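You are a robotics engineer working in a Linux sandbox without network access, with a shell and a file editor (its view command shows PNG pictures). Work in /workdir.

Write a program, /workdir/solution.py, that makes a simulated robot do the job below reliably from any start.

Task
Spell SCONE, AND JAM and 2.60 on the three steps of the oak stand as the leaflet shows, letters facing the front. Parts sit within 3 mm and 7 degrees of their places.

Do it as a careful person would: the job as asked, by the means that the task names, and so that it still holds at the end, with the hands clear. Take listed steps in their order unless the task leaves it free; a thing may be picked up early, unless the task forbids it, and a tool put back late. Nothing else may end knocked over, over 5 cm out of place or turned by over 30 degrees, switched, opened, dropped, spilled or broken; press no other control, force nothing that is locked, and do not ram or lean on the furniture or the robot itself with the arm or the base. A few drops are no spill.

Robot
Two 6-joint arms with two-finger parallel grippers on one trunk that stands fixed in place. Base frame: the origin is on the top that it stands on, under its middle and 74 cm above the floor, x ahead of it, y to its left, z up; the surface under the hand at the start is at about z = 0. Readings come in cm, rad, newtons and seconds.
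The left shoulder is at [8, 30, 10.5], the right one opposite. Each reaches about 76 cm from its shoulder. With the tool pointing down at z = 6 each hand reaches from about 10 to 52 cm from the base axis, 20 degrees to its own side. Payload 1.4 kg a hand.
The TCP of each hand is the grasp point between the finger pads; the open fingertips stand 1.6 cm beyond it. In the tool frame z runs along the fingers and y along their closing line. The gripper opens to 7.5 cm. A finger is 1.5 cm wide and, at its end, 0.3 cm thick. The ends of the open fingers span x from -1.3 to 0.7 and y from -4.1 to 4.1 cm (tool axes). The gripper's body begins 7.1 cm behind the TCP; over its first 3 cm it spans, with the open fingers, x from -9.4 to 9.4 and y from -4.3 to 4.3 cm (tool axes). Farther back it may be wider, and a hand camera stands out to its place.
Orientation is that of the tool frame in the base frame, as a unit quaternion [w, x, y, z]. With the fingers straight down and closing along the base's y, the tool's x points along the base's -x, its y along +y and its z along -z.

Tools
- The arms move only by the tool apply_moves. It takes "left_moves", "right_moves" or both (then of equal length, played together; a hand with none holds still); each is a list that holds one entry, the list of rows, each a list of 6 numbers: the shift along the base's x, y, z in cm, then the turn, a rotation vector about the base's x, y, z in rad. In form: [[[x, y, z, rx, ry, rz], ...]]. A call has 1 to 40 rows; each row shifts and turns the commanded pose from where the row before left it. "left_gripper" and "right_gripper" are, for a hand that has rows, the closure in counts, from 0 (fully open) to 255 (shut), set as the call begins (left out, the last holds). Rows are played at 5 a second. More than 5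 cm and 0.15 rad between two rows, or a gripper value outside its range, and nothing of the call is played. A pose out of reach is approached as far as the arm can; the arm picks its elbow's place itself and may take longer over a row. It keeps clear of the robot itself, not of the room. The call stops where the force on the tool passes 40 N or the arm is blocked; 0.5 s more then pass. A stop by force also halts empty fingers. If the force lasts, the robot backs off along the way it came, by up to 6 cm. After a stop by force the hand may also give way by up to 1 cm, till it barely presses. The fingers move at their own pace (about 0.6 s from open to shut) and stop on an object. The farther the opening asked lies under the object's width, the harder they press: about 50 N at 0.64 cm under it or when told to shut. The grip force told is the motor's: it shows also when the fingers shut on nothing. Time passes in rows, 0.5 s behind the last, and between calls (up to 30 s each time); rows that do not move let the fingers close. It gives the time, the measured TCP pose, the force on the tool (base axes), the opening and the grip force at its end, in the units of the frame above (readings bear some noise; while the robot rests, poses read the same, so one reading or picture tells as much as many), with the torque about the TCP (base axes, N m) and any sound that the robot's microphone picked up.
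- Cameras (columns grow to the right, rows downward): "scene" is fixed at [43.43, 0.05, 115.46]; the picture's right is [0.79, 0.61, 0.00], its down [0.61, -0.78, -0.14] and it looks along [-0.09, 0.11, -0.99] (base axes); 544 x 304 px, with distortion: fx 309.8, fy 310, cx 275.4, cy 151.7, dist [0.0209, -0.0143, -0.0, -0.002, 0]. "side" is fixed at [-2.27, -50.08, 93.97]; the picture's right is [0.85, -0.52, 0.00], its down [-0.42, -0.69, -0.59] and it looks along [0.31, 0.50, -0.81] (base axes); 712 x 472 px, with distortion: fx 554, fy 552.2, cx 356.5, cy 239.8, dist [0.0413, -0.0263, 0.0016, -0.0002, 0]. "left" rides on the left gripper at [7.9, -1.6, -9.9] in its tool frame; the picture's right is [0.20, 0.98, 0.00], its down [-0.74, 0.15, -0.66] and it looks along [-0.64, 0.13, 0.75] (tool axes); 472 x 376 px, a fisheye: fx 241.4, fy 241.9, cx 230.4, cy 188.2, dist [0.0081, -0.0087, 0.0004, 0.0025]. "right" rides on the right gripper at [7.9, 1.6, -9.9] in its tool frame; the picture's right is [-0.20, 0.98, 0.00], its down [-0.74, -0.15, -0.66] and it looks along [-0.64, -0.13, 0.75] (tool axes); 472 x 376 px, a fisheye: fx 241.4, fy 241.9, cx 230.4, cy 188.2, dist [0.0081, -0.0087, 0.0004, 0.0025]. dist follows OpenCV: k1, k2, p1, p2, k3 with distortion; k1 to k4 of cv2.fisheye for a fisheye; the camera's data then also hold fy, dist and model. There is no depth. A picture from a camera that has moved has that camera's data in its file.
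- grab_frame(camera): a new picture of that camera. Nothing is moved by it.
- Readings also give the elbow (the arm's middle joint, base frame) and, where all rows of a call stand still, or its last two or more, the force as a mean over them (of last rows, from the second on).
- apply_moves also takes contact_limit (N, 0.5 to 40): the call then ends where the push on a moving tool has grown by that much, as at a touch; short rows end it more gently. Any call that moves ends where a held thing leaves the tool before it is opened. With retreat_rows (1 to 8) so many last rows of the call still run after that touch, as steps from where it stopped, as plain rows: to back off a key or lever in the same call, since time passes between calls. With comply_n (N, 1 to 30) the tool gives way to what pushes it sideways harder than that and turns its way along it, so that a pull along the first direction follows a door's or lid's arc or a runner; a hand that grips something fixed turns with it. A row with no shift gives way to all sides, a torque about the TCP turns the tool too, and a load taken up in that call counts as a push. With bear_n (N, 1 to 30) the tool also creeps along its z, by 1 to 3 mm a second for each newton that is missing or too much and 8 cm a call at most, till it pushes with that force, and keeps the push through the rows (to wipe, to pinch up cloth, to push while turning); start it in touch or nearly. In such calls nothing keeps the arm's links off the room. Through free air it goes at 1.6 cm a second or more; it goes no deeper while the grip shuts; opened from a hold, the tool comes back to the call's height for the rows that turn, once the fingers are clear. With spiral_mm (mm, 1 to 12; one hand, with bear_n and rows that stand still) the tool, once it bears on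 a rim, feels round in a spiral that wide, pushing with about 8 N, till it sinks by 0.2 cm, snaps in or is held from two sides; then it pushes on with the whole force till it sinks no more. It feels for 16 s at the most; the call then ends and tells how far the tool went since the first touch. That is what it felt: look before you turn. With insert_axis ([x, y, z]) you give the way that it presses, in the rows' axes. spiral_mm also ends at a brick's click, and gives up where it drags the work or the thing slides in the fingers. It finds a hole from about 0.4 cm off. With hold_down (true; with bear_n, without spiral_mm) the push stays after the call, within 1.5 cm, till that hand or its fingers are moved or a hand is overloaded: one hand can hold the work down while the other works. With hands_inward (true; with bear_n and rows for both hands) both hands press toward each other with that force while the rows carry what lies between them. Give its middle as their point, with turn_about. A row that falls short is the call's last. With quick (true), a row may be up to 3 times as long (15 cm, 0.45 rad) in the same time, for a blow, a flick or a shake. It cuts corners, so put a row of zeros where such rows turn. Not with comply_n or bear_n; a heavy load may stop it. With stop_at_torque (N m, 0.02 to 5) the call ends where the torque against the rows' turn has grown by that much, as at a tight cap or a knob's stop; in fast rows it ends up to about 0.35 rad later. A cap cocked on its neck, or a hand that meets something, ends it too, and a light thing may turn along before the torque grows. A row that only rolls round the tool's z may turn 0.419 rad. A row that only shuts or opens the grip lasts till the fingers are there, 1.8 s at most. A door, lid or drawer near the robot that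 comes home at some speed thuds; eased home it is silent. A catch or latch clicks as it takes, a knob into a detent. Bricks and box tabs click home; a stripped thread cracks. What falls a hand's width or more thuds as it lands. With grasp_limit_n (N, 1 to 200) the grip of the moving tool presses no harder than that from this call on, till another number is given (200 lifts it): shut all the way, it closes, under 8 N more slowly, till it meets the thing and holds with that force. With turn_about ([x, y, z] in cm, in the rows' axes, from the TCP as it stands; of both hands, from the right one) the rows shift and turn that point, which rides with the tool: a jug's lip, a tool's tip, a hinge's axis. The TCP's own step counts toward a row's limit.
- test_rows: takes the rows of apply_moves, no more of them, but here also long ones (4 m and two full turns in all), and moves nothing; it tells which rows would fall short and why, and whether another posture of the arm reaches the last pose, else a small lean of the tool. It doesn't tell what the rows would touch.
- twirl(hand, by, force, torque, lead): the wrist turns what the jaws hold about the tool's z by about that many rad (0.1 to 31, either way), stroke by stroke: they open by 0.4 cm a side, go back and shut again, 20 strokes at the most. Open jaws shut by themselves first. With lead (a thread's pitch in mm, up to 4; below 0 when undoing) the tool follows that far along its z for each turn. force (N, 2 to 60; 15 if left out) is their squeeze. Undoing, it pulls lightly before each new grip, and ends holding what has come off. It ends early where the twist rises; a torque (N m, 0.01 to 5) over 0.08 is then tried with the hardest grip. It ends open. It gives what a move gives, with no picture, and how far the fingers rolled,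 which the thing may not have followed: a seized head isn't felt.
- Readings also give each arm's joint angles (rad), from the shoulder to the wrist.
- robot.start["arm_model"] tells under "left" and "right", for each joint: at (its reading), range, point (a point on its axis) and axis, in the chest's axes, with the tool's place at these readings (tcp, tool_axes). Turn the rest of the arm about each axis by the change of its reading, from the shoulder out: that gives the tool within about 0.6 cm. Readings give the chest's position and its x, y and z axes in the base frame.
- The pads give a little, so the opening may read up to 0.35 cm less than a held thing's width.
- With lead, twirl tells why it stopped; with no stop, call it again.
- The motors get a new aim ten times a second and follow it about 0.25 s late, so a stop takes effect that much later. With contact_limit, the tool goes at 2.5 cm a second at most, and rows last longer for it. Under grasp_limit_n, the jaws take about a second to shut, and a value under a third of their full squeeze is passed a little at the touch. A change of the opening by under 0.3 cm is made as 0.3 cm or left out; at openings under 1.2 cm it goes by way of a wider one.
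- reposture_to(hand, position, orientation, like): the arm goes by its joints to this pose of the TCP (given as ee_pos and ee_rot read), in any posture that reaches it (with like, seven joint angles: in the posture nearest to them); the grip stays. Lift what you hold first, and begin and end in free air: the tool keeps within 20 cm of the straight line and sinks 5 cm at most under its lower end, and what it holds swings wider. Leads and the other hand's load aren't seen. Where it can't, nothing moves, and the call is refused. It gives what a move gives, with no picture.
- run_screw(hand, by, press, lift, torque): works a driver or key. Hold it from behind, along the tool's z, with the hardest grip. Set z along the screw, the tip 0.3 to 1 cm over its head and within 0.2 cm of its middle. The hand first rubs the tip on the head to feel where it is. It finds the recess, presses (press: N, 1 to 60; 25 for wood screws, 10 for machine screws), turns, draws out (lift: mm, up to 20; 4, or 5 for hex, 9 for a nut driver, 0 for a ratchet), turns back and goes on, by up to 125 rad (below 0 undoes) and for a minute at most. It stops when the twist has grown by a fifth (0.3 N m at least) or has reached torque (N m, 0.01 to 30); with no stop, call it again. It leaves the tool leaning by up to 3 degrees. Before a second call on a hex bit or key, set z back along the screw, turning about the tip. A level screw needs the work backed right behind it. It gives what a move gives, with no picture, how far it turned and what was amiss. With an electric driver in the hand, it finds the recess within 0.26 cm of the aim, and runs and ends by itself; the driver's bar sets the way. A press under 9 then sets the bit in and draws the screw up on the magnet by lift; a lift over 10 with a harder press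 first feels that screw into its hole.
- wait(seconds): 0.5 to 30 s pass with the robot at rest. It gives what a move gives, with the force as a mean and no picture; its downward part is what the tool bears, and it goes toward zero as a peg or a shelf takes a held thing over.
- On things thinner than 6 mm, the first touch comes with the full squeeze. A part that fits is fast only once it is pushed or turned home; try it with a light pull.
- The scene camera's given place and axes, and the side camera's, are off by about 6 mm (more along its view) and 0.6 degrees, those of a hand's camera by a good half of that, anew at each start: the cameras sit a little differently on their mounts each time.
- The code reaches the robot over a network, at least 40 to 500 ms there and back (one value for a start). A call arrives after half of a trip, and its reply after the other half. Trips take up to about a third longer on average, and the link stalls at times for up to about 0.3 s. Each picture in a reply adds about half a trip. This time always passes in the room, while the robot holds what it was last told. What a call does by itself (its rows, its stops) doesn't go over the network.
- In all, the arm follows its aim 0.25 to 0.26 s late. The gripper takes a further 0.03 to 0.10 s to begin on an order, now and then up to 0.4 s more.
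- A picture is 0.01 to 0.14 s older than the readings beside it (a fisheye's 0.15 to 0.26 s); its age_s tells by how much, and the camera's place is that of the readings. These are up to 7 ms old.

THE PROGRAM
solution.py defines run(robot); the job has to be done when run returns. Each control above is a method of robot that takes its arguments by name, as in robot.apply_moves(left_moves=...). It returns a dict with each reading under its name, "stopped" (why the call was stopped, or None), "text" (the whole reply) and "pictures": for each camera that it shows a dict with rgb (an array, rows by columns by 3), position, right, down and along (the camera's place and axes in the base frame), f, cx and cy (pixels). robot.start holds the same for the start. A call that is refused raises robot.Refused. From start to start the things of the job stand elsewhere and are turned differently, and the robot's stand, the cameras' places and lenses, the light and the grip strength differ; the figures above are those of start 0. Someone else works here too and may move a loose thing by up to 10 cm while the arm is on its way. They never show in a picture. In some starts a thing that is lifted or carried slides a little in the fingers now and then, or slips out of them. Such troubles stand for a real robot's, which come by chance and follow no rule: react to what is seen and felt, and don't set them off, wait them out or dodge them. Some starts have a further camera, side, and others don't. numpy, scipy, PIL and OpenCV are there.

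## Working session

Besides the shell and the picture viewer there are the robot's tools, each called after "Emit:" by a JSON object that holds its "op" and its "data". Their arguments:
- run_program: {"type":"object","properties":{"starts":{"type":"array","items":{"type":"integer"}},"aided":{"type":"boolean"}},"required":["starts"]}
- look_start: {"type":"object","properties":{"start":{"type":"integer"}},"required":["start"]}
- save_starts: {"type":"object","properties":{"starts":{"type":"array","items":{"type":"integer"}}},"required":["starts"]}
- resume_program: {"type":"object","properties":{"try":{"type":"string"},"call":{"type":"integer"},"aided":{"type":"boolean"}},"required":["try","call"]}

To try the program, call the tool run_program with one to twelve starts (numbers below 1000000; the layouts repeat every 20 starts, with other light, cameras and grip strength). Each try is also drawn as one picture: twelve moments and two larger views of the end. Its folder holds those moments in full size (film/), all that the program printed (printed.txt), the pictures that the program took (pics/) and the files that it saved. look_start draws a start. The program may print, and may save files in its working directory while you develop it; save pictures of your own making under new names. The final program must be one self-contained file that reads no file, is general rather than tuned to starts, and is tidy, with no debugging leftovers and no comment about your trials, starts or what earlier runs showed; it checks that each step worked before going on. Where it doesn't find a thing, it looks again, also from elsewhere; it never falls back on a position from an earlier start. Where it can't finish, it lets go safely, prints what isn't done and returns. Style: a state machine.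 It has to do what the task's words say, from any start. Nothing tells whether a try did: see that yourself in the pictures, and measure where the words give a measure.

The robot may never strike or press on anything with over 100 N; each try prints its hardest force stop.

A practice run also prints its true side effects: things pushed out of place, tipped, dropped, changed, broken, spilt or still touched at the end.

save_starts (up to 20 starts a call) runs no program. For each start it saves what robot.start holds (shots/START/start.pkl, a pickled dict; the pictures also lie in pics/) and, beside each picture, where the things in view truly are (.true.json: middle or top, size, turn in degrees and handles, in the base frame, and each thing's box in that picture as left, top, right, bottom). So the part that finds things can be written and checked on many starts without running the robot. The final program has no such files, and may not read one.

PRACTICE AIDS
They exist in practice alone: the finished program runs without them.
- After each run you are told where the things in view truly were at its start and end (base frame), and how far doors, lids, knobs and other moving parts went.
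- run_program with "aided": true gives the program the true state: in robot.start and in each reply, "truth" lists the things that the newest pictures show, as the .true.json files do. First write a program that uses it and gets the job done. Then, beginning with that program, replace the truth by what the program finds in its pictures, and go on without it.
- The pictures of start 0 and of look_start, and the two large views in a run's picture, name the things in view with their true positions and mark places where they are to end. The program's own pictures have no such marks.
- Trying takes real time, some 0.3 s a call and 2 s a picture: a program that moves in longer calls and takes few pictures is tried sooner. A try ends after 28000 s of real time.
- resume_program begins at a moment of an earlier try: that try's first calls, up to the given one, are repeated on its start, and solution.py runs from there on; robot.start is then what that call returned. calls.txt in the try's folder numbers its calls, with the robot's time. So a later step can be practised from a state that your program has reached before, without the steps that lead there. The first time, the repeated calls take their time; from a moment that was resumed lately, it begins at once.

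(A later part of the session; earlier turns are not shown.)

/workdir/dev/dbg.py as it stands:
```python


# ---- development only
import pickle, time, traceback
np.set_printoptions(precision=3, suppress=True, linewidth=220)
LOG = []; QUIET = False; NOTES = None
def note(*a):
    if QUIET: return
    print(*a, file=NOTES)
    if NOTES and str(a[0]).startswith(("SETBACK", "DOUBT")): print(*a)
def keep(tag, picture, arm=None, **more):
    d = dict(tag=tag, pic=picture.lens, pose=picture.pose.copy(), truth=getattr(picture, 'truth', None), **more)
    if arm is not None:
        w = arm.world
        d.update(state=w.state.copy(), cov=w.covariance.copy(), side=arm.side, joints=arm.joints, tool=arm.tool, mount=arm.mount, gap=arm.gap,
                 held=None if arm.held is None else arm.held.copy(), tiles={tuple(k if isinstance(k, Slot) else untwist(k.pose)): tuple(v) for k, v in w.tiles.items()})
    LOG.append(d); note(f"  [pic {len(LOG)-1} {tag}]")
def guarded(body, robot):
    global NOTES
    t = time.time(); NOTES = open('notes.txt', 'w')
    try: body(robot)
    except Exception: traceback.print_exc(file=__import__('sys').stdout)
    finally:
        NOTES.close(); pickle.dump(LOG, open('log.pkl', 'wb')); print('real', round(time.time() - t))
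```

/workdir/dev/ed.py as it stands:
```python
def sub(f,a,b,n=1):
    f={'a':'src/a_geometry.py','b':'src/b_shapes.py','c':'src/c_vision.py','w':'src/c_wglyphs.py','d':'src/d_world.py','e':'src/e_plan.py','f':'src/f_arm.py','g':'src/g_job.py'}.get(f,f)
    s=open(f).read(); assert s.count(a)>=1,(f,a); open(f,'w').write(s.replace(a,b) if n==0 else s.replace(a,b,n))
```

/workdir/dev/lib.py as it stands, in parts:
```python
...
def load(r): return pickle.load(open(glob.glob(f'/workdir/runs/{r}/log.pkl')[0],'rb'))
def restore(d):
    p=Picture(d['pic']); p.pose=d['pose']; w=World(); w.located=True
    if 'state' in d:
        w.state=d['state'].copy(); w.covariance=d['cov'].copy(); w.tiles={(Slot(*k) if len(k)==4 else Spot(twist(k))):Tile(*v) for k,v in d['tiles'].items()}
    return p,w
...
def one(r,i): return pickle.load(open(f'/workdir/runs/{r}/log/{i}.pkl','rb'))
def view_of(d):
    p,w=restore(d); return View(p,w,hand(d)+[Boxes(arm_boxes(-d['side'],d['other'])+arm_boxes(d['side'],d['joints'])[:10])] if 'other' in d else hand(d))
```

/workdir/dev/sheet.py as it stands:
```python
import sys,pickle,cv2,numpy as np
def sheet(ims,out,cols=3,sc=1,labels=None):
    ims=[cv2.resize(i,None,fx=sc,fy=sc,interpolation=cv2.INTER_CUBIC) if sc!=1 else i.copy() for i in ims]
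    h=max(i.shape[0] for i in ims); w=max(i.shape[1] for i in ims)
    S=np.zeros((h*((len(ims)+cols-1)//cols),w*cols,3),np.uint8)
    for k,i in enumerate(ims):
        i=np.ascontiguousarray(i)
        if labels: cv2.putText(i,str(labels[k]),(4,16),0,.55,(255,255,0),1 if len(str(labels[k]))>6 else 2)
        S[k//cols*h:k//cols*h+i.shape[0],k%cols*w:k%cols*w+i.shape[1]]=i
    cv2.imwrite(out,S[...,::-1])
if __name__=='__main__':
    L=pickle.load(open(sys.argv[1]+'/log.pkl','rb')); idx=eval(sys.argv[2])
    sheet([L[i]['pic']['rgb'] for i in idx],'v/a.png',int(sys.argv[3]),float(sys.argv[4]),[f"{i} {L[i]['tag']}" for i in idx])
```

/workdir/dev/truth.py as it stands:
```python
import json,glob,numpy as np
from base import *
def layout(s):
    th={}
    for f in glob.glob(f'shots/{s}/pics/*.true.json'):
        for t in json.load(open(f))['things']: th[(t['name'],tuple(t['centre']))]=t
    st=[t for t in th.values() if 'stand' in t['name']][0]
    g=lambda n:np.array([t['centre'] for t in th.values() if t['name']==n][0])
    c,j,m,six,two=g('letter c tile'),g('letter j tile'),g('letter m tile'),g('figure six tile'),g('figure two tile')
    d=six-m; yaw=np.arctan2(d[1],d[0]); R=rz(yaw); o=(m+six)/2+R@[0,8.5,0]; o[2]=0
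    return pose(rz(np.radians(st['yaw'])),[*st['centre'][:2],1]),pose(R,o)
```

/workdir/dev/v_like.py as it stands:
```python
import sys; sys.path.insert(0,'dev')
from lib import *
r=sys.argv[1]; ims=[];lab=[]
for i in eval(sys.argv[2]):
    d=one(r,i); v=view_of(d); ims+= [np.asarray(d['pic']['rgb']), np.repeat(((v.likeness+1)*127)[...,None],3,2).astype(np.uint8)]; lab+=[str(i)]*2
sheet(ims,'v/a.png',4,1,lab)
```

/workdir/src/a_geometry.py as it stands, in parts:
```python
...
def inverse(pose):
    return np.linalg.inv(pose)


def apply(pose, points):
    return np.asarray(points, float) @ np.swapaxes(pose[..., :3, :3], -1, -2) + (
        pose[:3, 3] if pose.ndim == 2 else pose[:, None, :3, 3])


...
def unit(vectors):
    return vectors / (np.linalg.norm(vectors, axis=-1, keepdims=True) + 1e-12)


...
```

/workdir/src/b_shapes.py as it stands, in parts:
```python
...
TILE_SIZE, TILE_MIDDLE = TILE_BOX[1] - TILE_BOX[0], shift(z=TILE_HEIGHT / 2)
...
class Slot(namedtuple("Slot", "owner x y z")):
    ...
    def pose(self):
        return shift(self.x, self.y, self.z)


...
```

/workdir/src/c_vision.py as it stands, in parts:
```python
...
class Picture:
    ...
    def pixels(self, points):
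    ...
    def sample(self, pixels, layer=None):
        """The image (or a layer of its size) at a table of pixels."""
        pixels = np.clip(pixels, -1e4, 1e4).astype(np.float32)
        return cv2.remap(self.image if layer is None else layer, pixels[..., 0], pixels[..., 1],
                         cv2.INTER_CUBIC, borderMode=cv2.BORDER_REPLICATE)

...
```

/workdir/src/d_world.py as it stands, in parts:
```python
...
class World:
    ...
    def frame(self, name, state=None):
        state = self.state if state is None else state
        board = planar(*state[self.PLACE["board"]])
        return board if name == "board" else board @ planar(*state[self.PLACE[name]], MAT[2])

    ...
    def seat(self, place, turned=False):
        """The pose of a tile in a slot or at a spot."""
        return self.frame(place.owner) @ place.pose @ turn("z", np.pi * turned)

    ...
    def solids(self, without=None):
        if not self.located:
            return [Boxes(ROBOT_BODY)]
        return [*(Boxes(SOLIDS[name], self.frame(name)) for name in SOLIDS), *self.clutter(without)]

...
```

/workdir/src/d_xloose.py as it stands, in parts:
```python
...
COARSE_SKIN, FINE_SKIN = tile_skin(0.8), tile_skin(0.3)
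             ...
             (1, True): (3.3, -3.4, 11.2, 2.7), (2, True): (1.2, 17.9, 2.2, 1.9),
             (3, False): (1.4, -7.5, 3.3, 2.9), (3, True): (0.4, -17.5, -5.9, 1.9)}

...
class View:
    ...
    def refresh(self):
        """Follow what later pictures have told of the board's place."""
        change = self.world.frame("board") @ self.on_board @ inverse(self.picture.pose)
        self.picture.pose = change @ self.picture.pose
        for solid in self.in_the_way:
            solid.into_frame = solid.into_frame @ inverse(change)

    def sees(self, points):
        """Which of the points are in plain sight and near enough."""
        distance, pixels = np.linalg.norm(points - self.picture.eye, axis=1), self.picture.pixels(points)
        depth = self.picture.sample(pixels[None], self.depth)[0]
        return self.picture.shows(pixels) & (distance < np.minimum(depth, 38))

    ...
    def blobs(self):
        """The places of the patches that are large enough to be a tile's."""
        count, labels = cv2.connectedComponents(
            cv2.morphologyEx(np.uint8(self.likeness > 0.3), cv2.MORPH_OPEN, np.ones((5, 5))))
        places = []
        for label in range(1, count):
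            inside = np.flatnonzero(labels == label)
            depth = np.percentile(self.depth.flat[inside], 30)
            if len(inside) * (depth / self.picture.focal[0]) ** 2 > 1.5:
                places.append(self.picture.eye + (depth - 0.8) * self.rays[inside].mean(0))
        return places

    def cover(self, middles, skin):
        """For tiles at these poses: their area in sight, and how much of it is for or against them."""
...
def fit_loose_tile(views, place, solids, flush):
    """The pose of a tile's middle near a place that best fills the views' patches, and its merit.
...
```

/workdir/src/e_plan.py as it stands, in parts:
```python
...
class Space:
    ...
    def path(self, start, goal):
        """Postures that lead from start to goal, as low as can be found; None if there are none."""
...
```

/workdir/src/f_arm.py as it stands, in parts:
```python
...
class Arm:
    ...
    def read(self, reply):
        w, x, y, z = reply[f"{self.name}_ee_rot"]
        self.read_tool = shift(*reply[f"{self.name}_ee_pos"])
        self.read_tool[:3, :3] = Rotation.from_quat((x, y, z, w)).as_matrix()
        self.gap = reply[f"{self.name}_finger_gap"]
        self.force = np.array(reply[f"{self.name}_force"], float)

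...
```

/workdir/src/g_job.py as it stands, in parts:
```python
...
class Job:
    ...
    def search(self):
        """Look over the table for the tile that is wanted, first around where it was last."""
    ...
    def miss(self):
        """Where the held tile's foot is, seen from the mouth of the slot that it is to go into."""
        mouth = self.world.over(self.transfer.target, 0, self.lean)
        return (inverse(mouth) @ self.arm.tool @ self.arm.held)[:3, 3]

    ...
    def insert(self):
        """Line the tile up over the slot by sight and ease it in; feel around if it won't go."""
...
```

View /workdir/v/a.png

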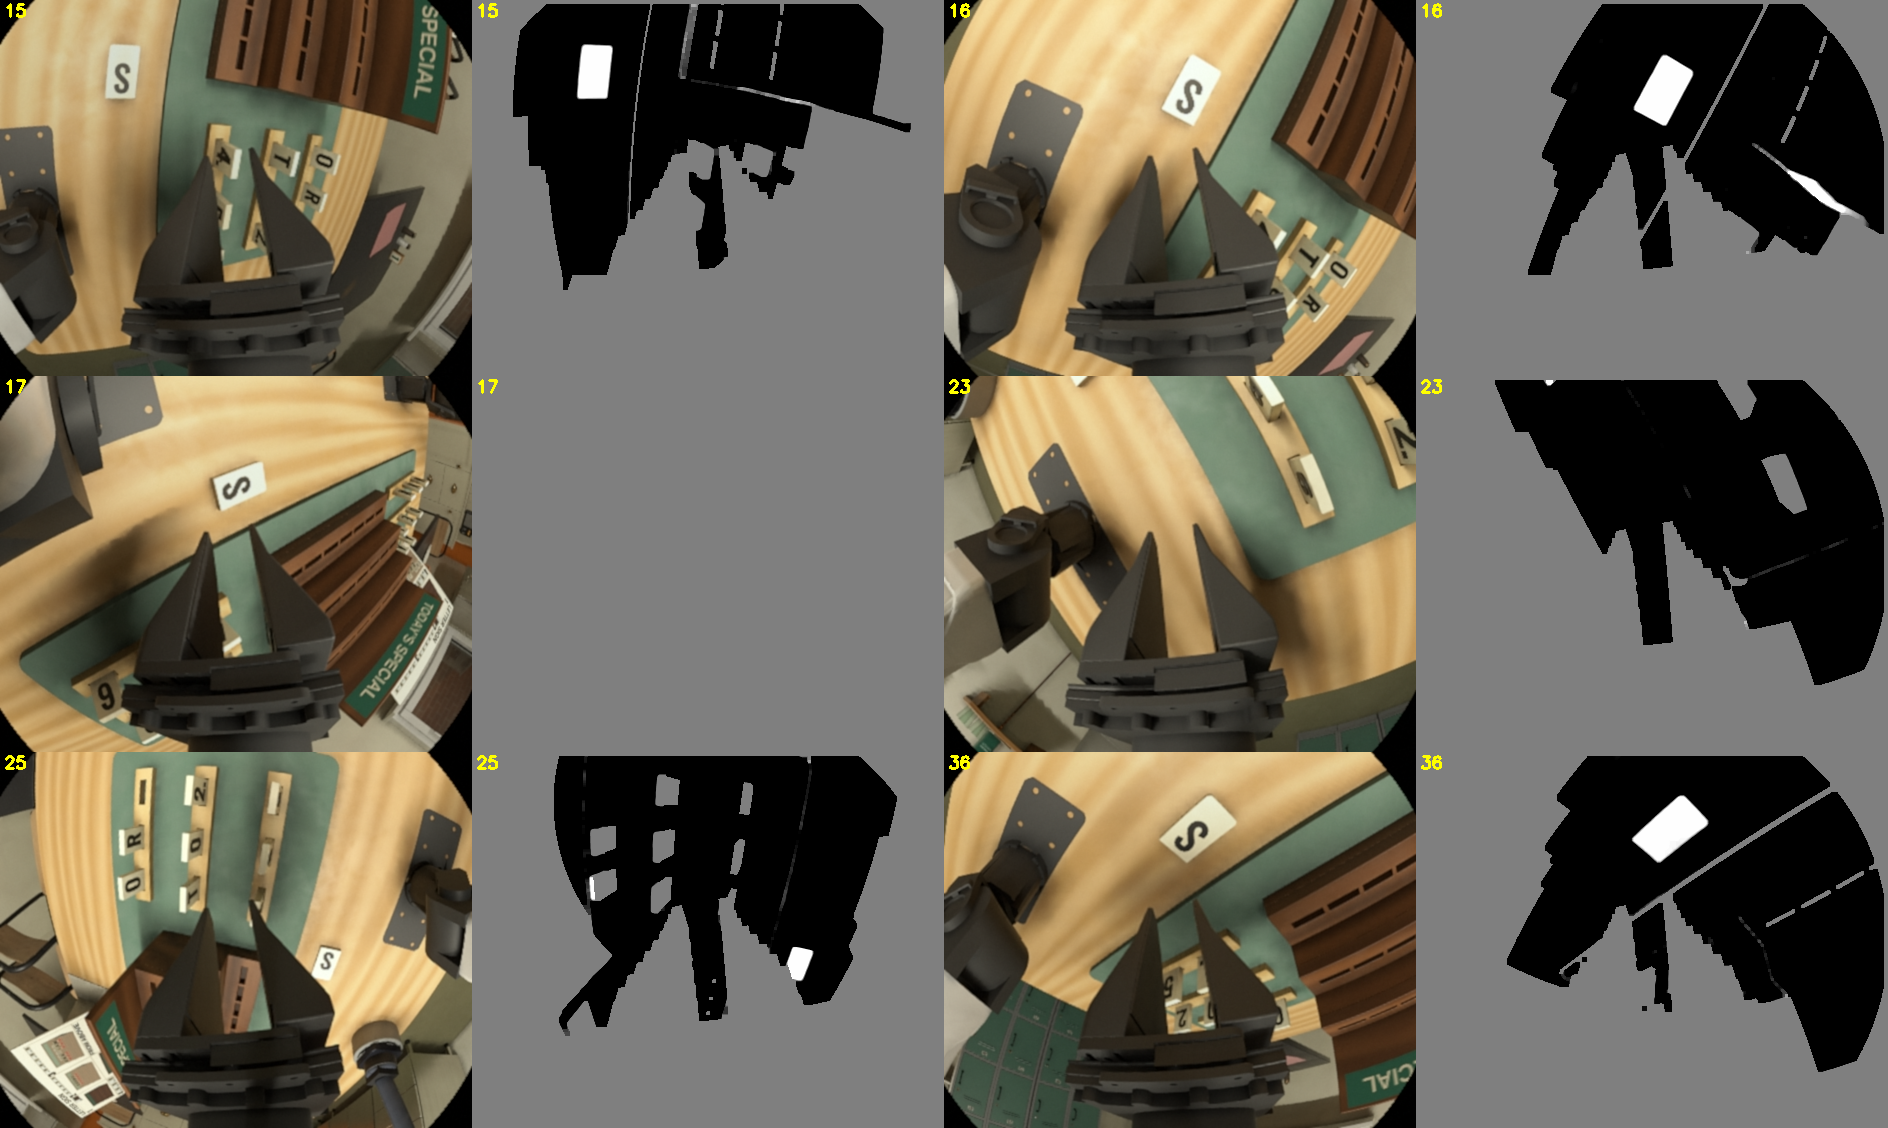

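```bash
cd /workdir; export OMP_NUM_THREADS=1 OPENBLAS_NUM_THREADS=1; python3 - <<'E'
import sys; sys.path.insert(0,'dev')
from ed import sub
sub('b','where=(enter < leave) & (leave > 0))','where=(0 < enter) & (enter < leave))')
E
cat > dev/t_blob.py <<'E'
import sys,re,os; sys.path.insert(0,'dev')
from lib import *
import lib; lib.QUIET=True
from truth import layout
r=sys.argv[1]; S,B=layout(int(r[-2:])%20); lines=open(f'runs/{r}/notes.txt').read().split('\n'); st=None; pics=[]
for l in lines:
    if l.startswith('STATE'): st=l[6:]
    if '[pic' in l and st=='search': pics.append(int(re.search(r'pic (\d+)',l)[1]))
fp=[]; tp=fn=0; miss=[]
for i in pics[::3]:
    d=one(r,i); v=view_of(d); w=v.world
    T=[t for j in range(max(i-3,0),i+1) for t in one(r,j)['truth'] if 'tile' in t['name']]; C=np.unique(np.array([apply(w.frame('board')@inverse(B),t['centre']) for t in T]).round(1),axis=0).reshape(-1,3)
    K=np.array([(w.seat(s)@TILE_MIDDLE)[:3,3] for s in w.tiles]); C=C[np.linalg.norm(C[:,None]-K,axis=2).min(1)>.7]
    bl=v.blobs()
    for b in bl:
        u=unit(b-v.picture.eye); e=C-v.picture.eye
        if not len(C) or np.linalg.norm(e-(e@u)[:,None]*u,axis=1).min()>3: fp.append((i,apply(inverse(w.frame('board')),b).round(0)))
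    for c in C[v.sees(C+(0,0,.6))&(v.picture.sample(v.picture.pixels(C)[None],v.likeness)[0]!=0)] if len(C) else []:
        dd=min([np.linalg.norm(b-c) for b in bl]+[99])
        if dd<4: tp+=1
        else: fn+=1; miss.append((i,apply(inverse(w.frame('board')),c).round(0),round(dd)))
print(r,len(pics[::3]),'tp',tp,'fn',fn,'fp',len(fp)); print('FP',*[f'{i}{p}' for i,p in fp[::max(len(fp)//25,1)]]); print('FN',*[f'{i}{p}{d}' for i,p,d in miss[::max(len(miss)//15,1)]])
E
(python3 dev/t_blob.py 014_start61 & python3 dev/t_blob.py 014_start66; wait) | sed 's/\. */ /g'
```

```text
014_start61 277 tp 160 fn 32 fp 51
FP 9[17 11 2 ] 59[15 0 8 ] 77[ 7 6 11 ] 89[23 9 3 ] 176[15 -3 6 ] 260[-6 6 6 ] 451[-15 -10 3 ] 469[-27 -10 2 ] 495[-22 -11 2 ] 509[-15 -4 5 ] 528[-15 2 10 ] 631[-15 -2 5 ] 650[-37 -10 2 ] 678[10 6 10 ] 687[-31 -11 2 ] 690[ -0 -11 3 ] 699[-22 -11 2 ] 705[-15 -1 6 ] 762[-23 -10 3 ] 836[15 2 9 ] 900[ -4 -11 3 ] 919[  5 -11 3 ] 947[15 -2 7 ] 972[-27 -9 3 ] 990[ -4 -11 3 ] 1049[15 -1 8 ]
FN 44[48 -6 5 ]4 83[47 -6 2 ]99 160[ 15 -20 2 ]99 301[-35 8 4 ]20 309[-17 -20 5 ]4 309[-21 -5 2 ]13 436[47 -6 2 ]99 514[-15 -20 2 ]99 600[35 -9 4 ]5 745[ 15 -20 3 ]5 774[-48 -6 2 ]99 789[ 15 -20 2 ]30 807[ 15 -20 2 ]99 842[ 15 -20 2 ]99 919[ 14 -18 1 ]11 923[ 14 -18 1 ]17
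014_start66 506 tp 120 fn 27 fp 43
FP 31[-19 -13 2 ] 35[-11 -10 8 ] 76[-10 -11 6 ] 85[-10 -11 7 ] 88[  7 -10 3 ] 88[ -9 -13 5 ] 239[ 8 -9 3 ] 308[13 8 8 ] 341[14 6 5 ] 405[  6 -11 4 ] 530[ 9 -8 3 ] 560[  6 -11 4 ] 621[ -5 -18 3 ] 624[  7 -10 4 ] 624[-10 -11 7 ] 671[-12 -2 11 ] 674[-12 -9 7 ] 710[-13 -3 6 ] 809[-11 -9 6 ] 982[  6 -10 3 ] 1048[12 9 9 ] 1160[43 -6 1 ] 1192[ 39 -16 1 ] 1192[ 51 -18 1 ] 1192[ 33 -18 1 ] 1192[ 18 -16 1 ] 1242[ 16 -27 1 ] 1279[10 -7 3 ] 1294[-13 -7 9 ] 1349[ 30 -14 2 ] 1349[ 57 -16 0 ] 1349[ 18 -16 1 ] 1349[ 15 -23 0 ] 1387[ 7 -9 4 ] 1399[ -9 -12 6 ] 1476[ 28 -10 3 ] 1569[15 5 5 ] 1599[-22 -15 1 ] 1599[-31 -7 2 ] 1599[-45 9 0 ] 1599[-45 -3 1 ] 1599[-45 -12 1 ] 1617[-42 -2 1 ]
FN 418[-48 -6 5 ]5 437[-29 -0 4 ]6 671[-15 -20 5 ]19 671[-15 -20 2 ]20 671[-15 -20 2 ]20 671[-4 -7 8 ]9 710[-15 -20 2 ]18 728[-15 -20 2 ]99 735[-15 -20 2 ]99 741[-15 -20 2 ]99 776[-15 -20 2 ]99 873[-15 -20 2 ]6 969[-15 -20 5 ]5 972[-15 -20 2 ]99 1012[-15 -20 2 ]99 1018[-15 -20 2 ]99 1168[48 -6 5 ]4 1177[47 -6 2 ]99 1205[47 -6 2 ]99 1257[-15 -20 2 ]5 1276[-15 -20 2 ]99 1291[-15 -20 2 ]4 1338[47 -6 2 ]5 1341[47 -6 2 ]5 1482[-15 -20 2 ]99 1494[-15 -20 2 ]4 1519[-15 -20 2 ]99
```

```bash
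cd /workdir; export OMP_NUM_THREADS=1 OPENBLAS_NUM_THREADS=1; python3 dev/v_like.py 014_start61 "[59,469,690,83,160,514]"; cp v/a.png v/b.png; python3 dev/v_like.py 014_start66 "[85,405,1192,728]"; python3 -c "
import cv2,numpy as np; cv2.imwrite('v/a.png',cv2.resize(np.vstack([cv2.imread('v/b.png'),cv2.imread('v/a.png')]),None,fx=.8,fy=.8,interpolation=cv2.INTER_AREA))"
```

```text
(no output)
```

View /workdir/v/a.png

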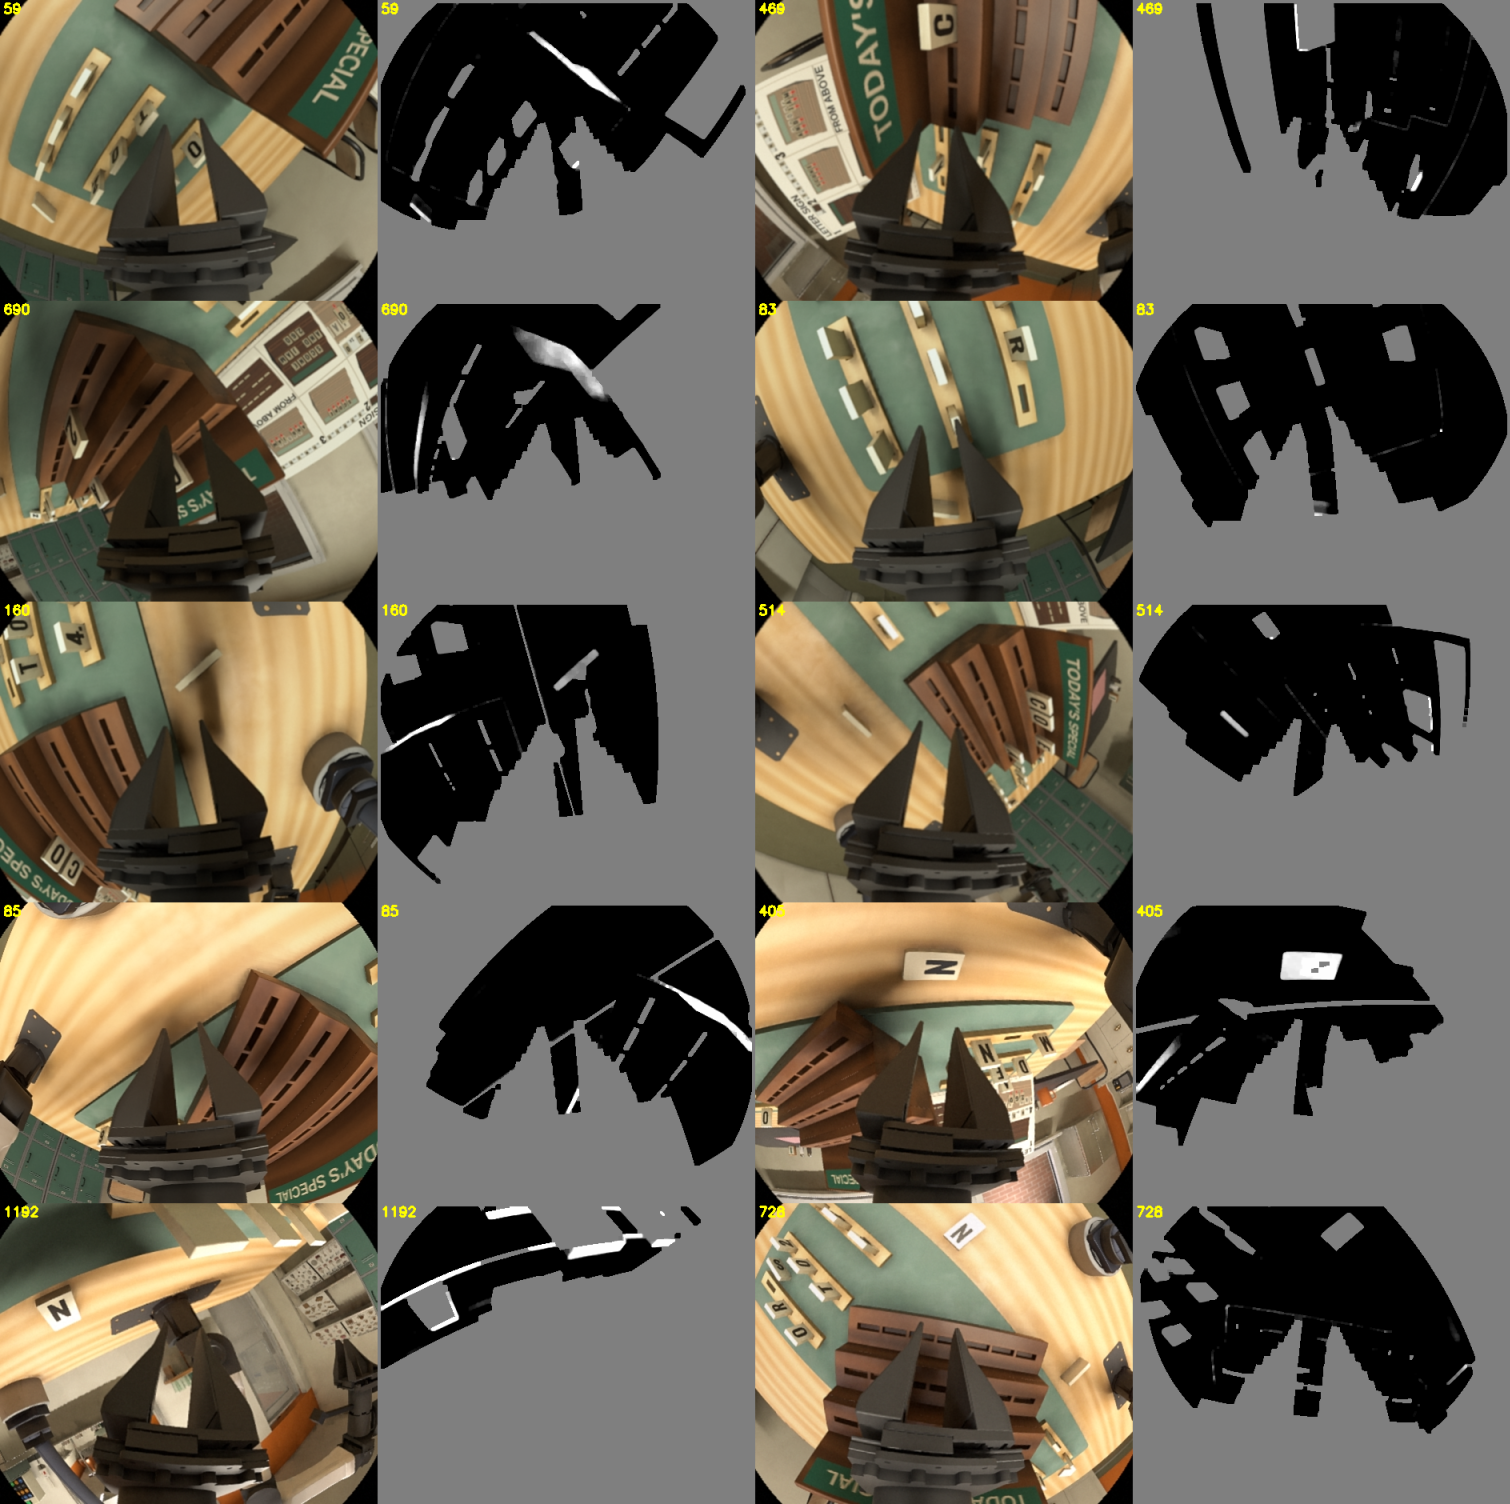

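```bash
cd /workdir; export OMP_NUM_THREADS=1 OPENBLAS_NUM_THREADS=1; python3 - <<'E'
import sys; sys.path.insert(0,'dev')
from ed import sub
sub('src/d_xloose.py','(3, False): (1.4, -7.5, 3.3, 2.9)','(3, False): (2.6, -4.0, 2.0, 3.8)')
sub('src/d_xloose.py','np.uint8(self.likeness > 0.3), cv2.MORPH_OPEN, np.ones((5, 5))','np.uint8(self.likeness > 0.1), cv2.MORPH_OPEN, np.ones((5, 5))')
E
cat > dev/t_ep.py <<'E'
import sys; sys.path.insert(0,'dev')
from lib import *
import lib; lib.QUIET=True
E=pickle.load(open('dev/episodes.pkl','rb'))
want=eval(sys.argv[1])
for k in want[int(sys.argv[2])::2]:
    e=E[k]; ds=[one(e['run'],i) for i in e['pics']]; _,w=restore(ds[-1]); vs=[]
    for d in ds:
        v=view_of(d); v.world=w; vs.append(v)
    place=apply(w.frame('board'),e['place']); t=time.time()
    for v in vs: v.refresh()
    A=[fit_loose_tile(vs,place,w.solids(),f) for f in (1,0)]; pose,m=A[int(A[0][1]/.96<A[1][1])]; cov=np.array([v.cover(pose[None],FINE_SKIN) for v in vs])[...,0]
    b=inverse(w.frame('board'))@pose; tr=e['true'][0] if e['true'] else None
    print(k,(b[:3,3]-tr['c']).round(2) if tr else 'none','z%.1f'%b[2,3],'tilt %.0f/%.0f'%(np.degrees(np.arccos(abs(pose[2,2]))),min(tr['tilt'],180-tr['tilt']) if tr else -1),'yz %.2f'%abs(pose[2,1]),'m %.1f %.1f'%(A[0][1],A[1][1]),'area',cov[:,0].round(),'m',cov[:,1].round(1),flush=True)
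E
L="[0,1,6,7,17,31,33,131,41,42,66,67,69,72,74,81,83,87,100,101,103,150,152,164,168,193,194,249,308,309,310,313,369,370,371,397,481,482,493,501,600]+[2,3,4,5,8,9,12,13,14,20,25,35,211,215,220,230]"
time (python3 dev/t_ep.py "$L" 0 > /tmp/o0 & python3 dev/t_ep.py "$L" 1 > /tmp/o1; wait); cat /tmp/o0 /tmp/o1 | sort -n | sed 's/  */ /g;s/\. / /g'
```

```text
0 [0.04 0.02 0.07] z3.2 tilt 50/50 yz 0.77 m 9.0 15.0 area [ 9 10 4.] m [7.1 5.6 2.3]
1 [-0.03 -0.02 0 ] z0.4 tilt 90/90 yz 1.00 m 20.6 20.7 area [11 6 6.] m [10.3 5.1 5.1]
2 none z3.8 tilt 0/-1 yz 0.00 m 0.0 0.0 area [0 0 0.] m [0 0 0.]
3 none z3.6 tilt 0/-1 yz 0.01 m -3.8 -3.3 area [2 6 7.] m [-0.1 -0.1 -0.1]
4 none z0.3 tilt 90/-1 yz 1.00 m -5.2 -5.1 area [0 0 0.] m [-0 -0 -0.1]
5 none z5.1 tilt 3/-1 yz 0.00 m -2.2 -2.2 area [4 9 5.] m [-0.9 -0.9 -0.4]
6 [-0.03 -0.03 0 ] z0.4 tilt 90/90 yz 1.00 m 27.7 27.8 area [10 13 11.] m [ 8.7 11.3 7.7]
7 [0.18 0.04 0 ] z1.6 tilt 90/90 yz 0.00 m 10.6 10.8 area [5 7 5 6 7.] m [1.9 2.4 2.3 2.8 1.2]
8 none z3.6 tilt 0/-1 yz 0.00 m -4.5 -3.1 area [3 1 7.] m [-0 -0 -0.1]
9 none z5.0 tilt 6/-1 yz 0.10 m -2.1 -2.0 area [ 6 6 11.] m [-0.7 -0.3 -1 ]
12 none z2.8 tilt 0/-1 yz 0.00 m -0.2 -1.3 area [ 5 10 11.] m [ 2.1 -2 -0.3]
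13 none z0.3 tilt 90/-1 yz 1.00 m -6.0 -4.5 area [0 0 0.] m [0 0 0.]
14 none z3.6 tilt 0/-1 yz 0.00 m -3.1 -3.2 area [3 4 6.] m [-0.1 -0.1 -0 ]
17 [-0.03 0.07 0.1 ] z1.7 tilt 90/90 yz 0.06 m 3.6 3.7 area [4 9 5.] m [2 0.9 0.8]
20 none z4.1 tilt 81/-1 yz 0.00 m 0.5 0.8 area [4 2 4.] m [-0.5 0.2 1.1]
25 none z2.8 tilt 0/-1 yz 0.00 m -2.1 -5.9 area [ 1 11 2.] m [-0 -1.5 -0.5]
31 [ 0.29 -0 0 ] z7.8 tilt 90/90 yz 1.00 m 25.6 26.2 area [11 11 9.] m [10.2 9.1 6.2]
33 [ 0.06 -0.04 0.09] z1.7 tilt 90/90 yz 0.00 m 0.9 1.0 area [ 4 10 4.] m [0 0.6 0.4]
35 none z1.6 tilt 90/-1 yz 0.00 m 0.0 0.0 area [8 7 7.] m [0 0 0.]
41 [ 0.03 -0.1 0.05] z2.2 tilt 90/90 yz 0.84 m 16.8 27.9 area [ 8 13 12.] m [ 7 11.8 9.1]
42 [-0.09 -0.52 0.4 ] z2.6 tilt 90/90 yz 0.00 m 36.0 36.0 area [24 24 24.] m [12 12 12.]
66 [-0.06 -0.01 0.13] z2.1 tilt 88/90 yz 0.93 m 22.3 25.5 area [ 8 14 8.] m [ 7.4 12.7 5.4]
67 [-0.04 0.12 0 ] z0.4 tilt 90/90 yz 1.00 m 17.5 17.7 area [ 9 12 0.] m [8 9.5 0 ]
69 [-0.05 -0.03 0 ] z0.4 tilt 90/90 yz 1.00 m 40.6 40.8 area [11 13 11 11.] m [ 8.7 12.3 10 9.5]
72 [0.05 0.02 0.06] z1.7 tilt 78/76 yz 0.98 m 31.7 34.0 area [13 11 15.] m [12 9.5 12.5]
74 [ 0.07 0.21 -0.01] z1.6 tilt 76/76 yz 0.97 m 24.5 27.8 area [11 11 11.] m [9.2 9.3 9.3]
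81 [0.02 0.01 0 ] z0.4 tilt 90/90 yz 1.00 m 29.7 30.1 area [13 14 10.] m [11.3 11 7.4]
83 [ 0.16 -0.04 0 ] z1.6 tilt 90/90 yz 0.00 m 11.1 11.5 area [ 6 8 12 14 13.] m [3.8 2 2.1 1.9 1.3]
87 [ 0.12 -0.06 0.09] z1.7 tilt 90/90 yz 0.00 m 3.4 3.5 area [5 8 8.] m [2.2 0.7 0.7]
100 [-0.05 0.05 0 ] z2.6 tilt 90/90 yz 0.00 m 15.4 15.5 area [6 9 4.] m [5 7 3.4]
101 [-0.07 0.01 0 ] z1.6 tilt 90/90 yz 0.00 m 3.0 3.0 area [5 8 0.] m [1 2 0.]
103 [ 0.59 -1.25 1.2 ] z2.8 tilt nan/90 yz 0.00 m 0.5 0.5 area [1 1 1.] m [0.2 0.2 0.2]
131 [ 0.09 -0.07 0.1 ] z1.7 tilt 90/90 yz 0.00 m 6.1 6.5 area [ 7 6 10.] m [1.7 2.8 2 ]
150 [ 1.36 -0.82 2.92] z3.3 tilt 30/90 yz 0.00 m 13.2 17.4 area [13 9 9.] m [7.9 4.7 4.8]
152 [-0.15 -0.3 0.12] z1.7 tilt 90/90 yz 0.07 m 14.0 14.7 area [ 4 5 5 6 10.] m [3.1 3.6 3.8 2.6 1.6]
164 [-0.03 0.02 0.1 ] z1.7 tilt 90/90 yz 0.01 m 2.1 2.3 area [ 5 11 9.] m [ 2.4 -0.3 0.2]
168 [0.05 0.02 0 ] z1.6 tilt 90/90 yz 0.00 m 8.8 9.0 area [5 4 7 8.] m [2.1 3 3 0.6]
193 [-0.05 0.04 0.82] z1.2 tilt 89/90 yz 1.00 m 12.5 15.7 area [11 15 12 14 14 0.] m [3.1 2.9 3.1 3.1 3.5 0 ]
194 [-1.98 0 0.8 ] z1.2 tilt 84/90 yz 0.94 m 15.3 19.0 area [12 8 8.] m [8.8 5.1 5.1]
211 none z3.6 tilt 0/-1 yz 0.00 m -4.1 -3.2 area [2 2 1.] m [-0.1 -0.1 -0 ]
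215 none z2.8 tilt nan/-1 yz 0.00 m -2.9 -3.7 area [5 3 4.] m [-1.2 -0.2 -1.5]
220 none z2.8 tilt 0/-1 yz 0.00 m -0.1 -2.7 area [0 5 3.] m [-0 -0 -0.1]
230 none z2.8 tilt 0/-1 yz 0.00 m -4.7 -5.5 area [6 5 7.] m [-1.2 -1.4 -2.1]
249 [0.05 0.11 0 ] z2.6 tilt 90/90 yz 0.00 m 9.0 9.2 area [5 7 5.] m [2.7 3.8 2.5]
308 [0.08 0.1 0 ] z7.8 tilt 90/90 yz 1.00 m 32.7 33.2 area [10 11 15.] m [ 9.4 9.5 13.9]
309 [0.58 1.78 0.02] z1.6 tilt 90/90 yz 0.55 m 2.6 3.5 area [6 6 6.] m [1.1 1.3 1.1]
310 [-0.05 0 0 ] z0.4 tilt 90/90 yz 1.00 m 24.4 24.5 area [13 14 8.] m [9.9 9.1 5.4]
313 [ 0.08 -0.11 0 ] z0.4 tilt 90/90 yz 1.00 m 28.5 28.9 area [11 14 10 11 9.] m [ 5.2 10.5 4.1 3.2 5.6]
369 [-0.04 0.04 0 ] z0.4 tilt 90/90 yz 1.00 m 33.3 33.4 area [ 9 12 10 13.] m [ 7 11.1 8.3 6.9]
370 [0.02 0.04 0 ] z7.8 tilt 90/90 yz 1.00 m 23.9 24.1 area [11 9 6.] m [9.9 8.4 5.7]
371 [0.02 0.03 0 ] z1.6 tilt 90/90 yz 0.00 m 3.4 3.4 area [7 6 7.] m [0.2 1.7 1.6]
397 [ 0.08 -0 0 ] z1.6 tilt 90/90 yz 0.00 m 4.8 4.9 area [ 3 10 6.] m [2.3 1.1 1.3]
481 [ 0.01 -0.02 0 ] z1.4 tilt 90/90 yz 1.00 m 17.8 17.8 area [10 8 10.] m [8 5.5 4.3]
482 [ 0.25 -0.02 0 ] z0.4 tilt 90/90 yz 1.00 m 44.2 44.2 area [10 13 10 9 9.] m [ 8.7 11.5 8.6 6.9 8.4]
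493 [ 0.25 -0.26 0 ] z1.6 tilt 90/90 yz 0.00 m 14.3 14.2 area [4 4 5 5 4.] m [2.9 2.2 2.7 3.4 3 ]
501 [ 0.26 -0.43 0 ] z1.6 tilt 90/90 yz 0.00 m 12.4 12.4 area [4 3 4 4 4.] m [2.5 2.2 2.6 2.5 2.6]
600 [-0.12 0.07 0.08] z2.4 tilt 74/74 yz 0.96 m 12.2 18.9 area [10 9 8 10.] m [7 0.9 5.8 5.2]/workdir/dev/t_ep.py:14: RuntimeWarning: invalid value encountered in arccos
  print(k,(b[:3,3]-tr['c']).round(2) if tr else 'none','z%.1f'%b[2,3],'tilt %.0f/%.0f'%(np.degrees(np.arccos(abs(pose[2,2]))),min(tr['tilt'],180-tr['tilt']) if tr else -1),'yz %.2f'%abs(pose[2,1]),'m %.1f %.1f'%(A[0][1],A[1][1]),'area',cov[:,0].round(),'m',cov[:,1].round(1),flush=True)

real	2m27.365s
user	4m46.879s
sys	0m3.154s
```

```bash
cd /workdir; ls; ls dev src runs | head -100; wc -l src/*; cat dev/build.sh
```

```text
dev
ov.py
pics
runs
shots
solution.py
src
start0
v
dev:
a_gather.py
a_self.py
a_self2.py
a_self3.py
a_self4.py
a_tab.py
ba.py
base.py
build.sh
c1.py
c2.py
c_data.py
c_fit.py
c_plot.py
cls.py
dbg.py
e1.py
e2.py
e3.py
ed.py
episodes.pkl
ex.py
fake.py
feas.py
fit1.pkl
g1.py
g2.py
g3.py
g4.py
g5.py
kin.py
l1.py
l2.py
l3.py
l4.py
lib.py
mkfont.py
ov.py
sheet.py
show.py
split.py
t_blob.py
t_coarse.py
t_col.py
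t_col2.py
t_ep.py
t_held.py
t_loose.py
t_mt.py
t_path.py
t_read.py
t_rescue.py
t_route.py
tba.py
truth.py
undef.py
v_ep.py
v_held.py
v_like.py
v_loose.py
v_pics.py
vis0.py
x_drop.py
x_drop2.py
x_survey.py
x_test.py
zoom.py

runs:
002_start8
003_start1
004_start1
005_start1
008_start0
008_start6
008_start9
009_start1
010_start1
011_start2
011_start3
011_start5
011_start8
012_start20
012_start21
012_start23
012_start24
012_start26
012_start27
012_start28
012_start29
012_start30
012_start31
013_start40
013_start41
013_start46
013_start52
014_start61
014_start66
015_start0
  144 src/a_geometry.py
  221 src/b_shapes.py
  187 src/c_vision.py
   45 src/c_wglyphs.py
  121 src/d_world.py
  187 src/d_xloose.py
  348 src/e_plan.py
  231 src/f_arm.py
  468 src/g_job.py
 1952 total
#!/bin/bash
cd /workdir; cat src/*.py dev/dbg.py $1 > solution.py; python3 -c "import ast;ast.parse(open('solution.py').read())"
```

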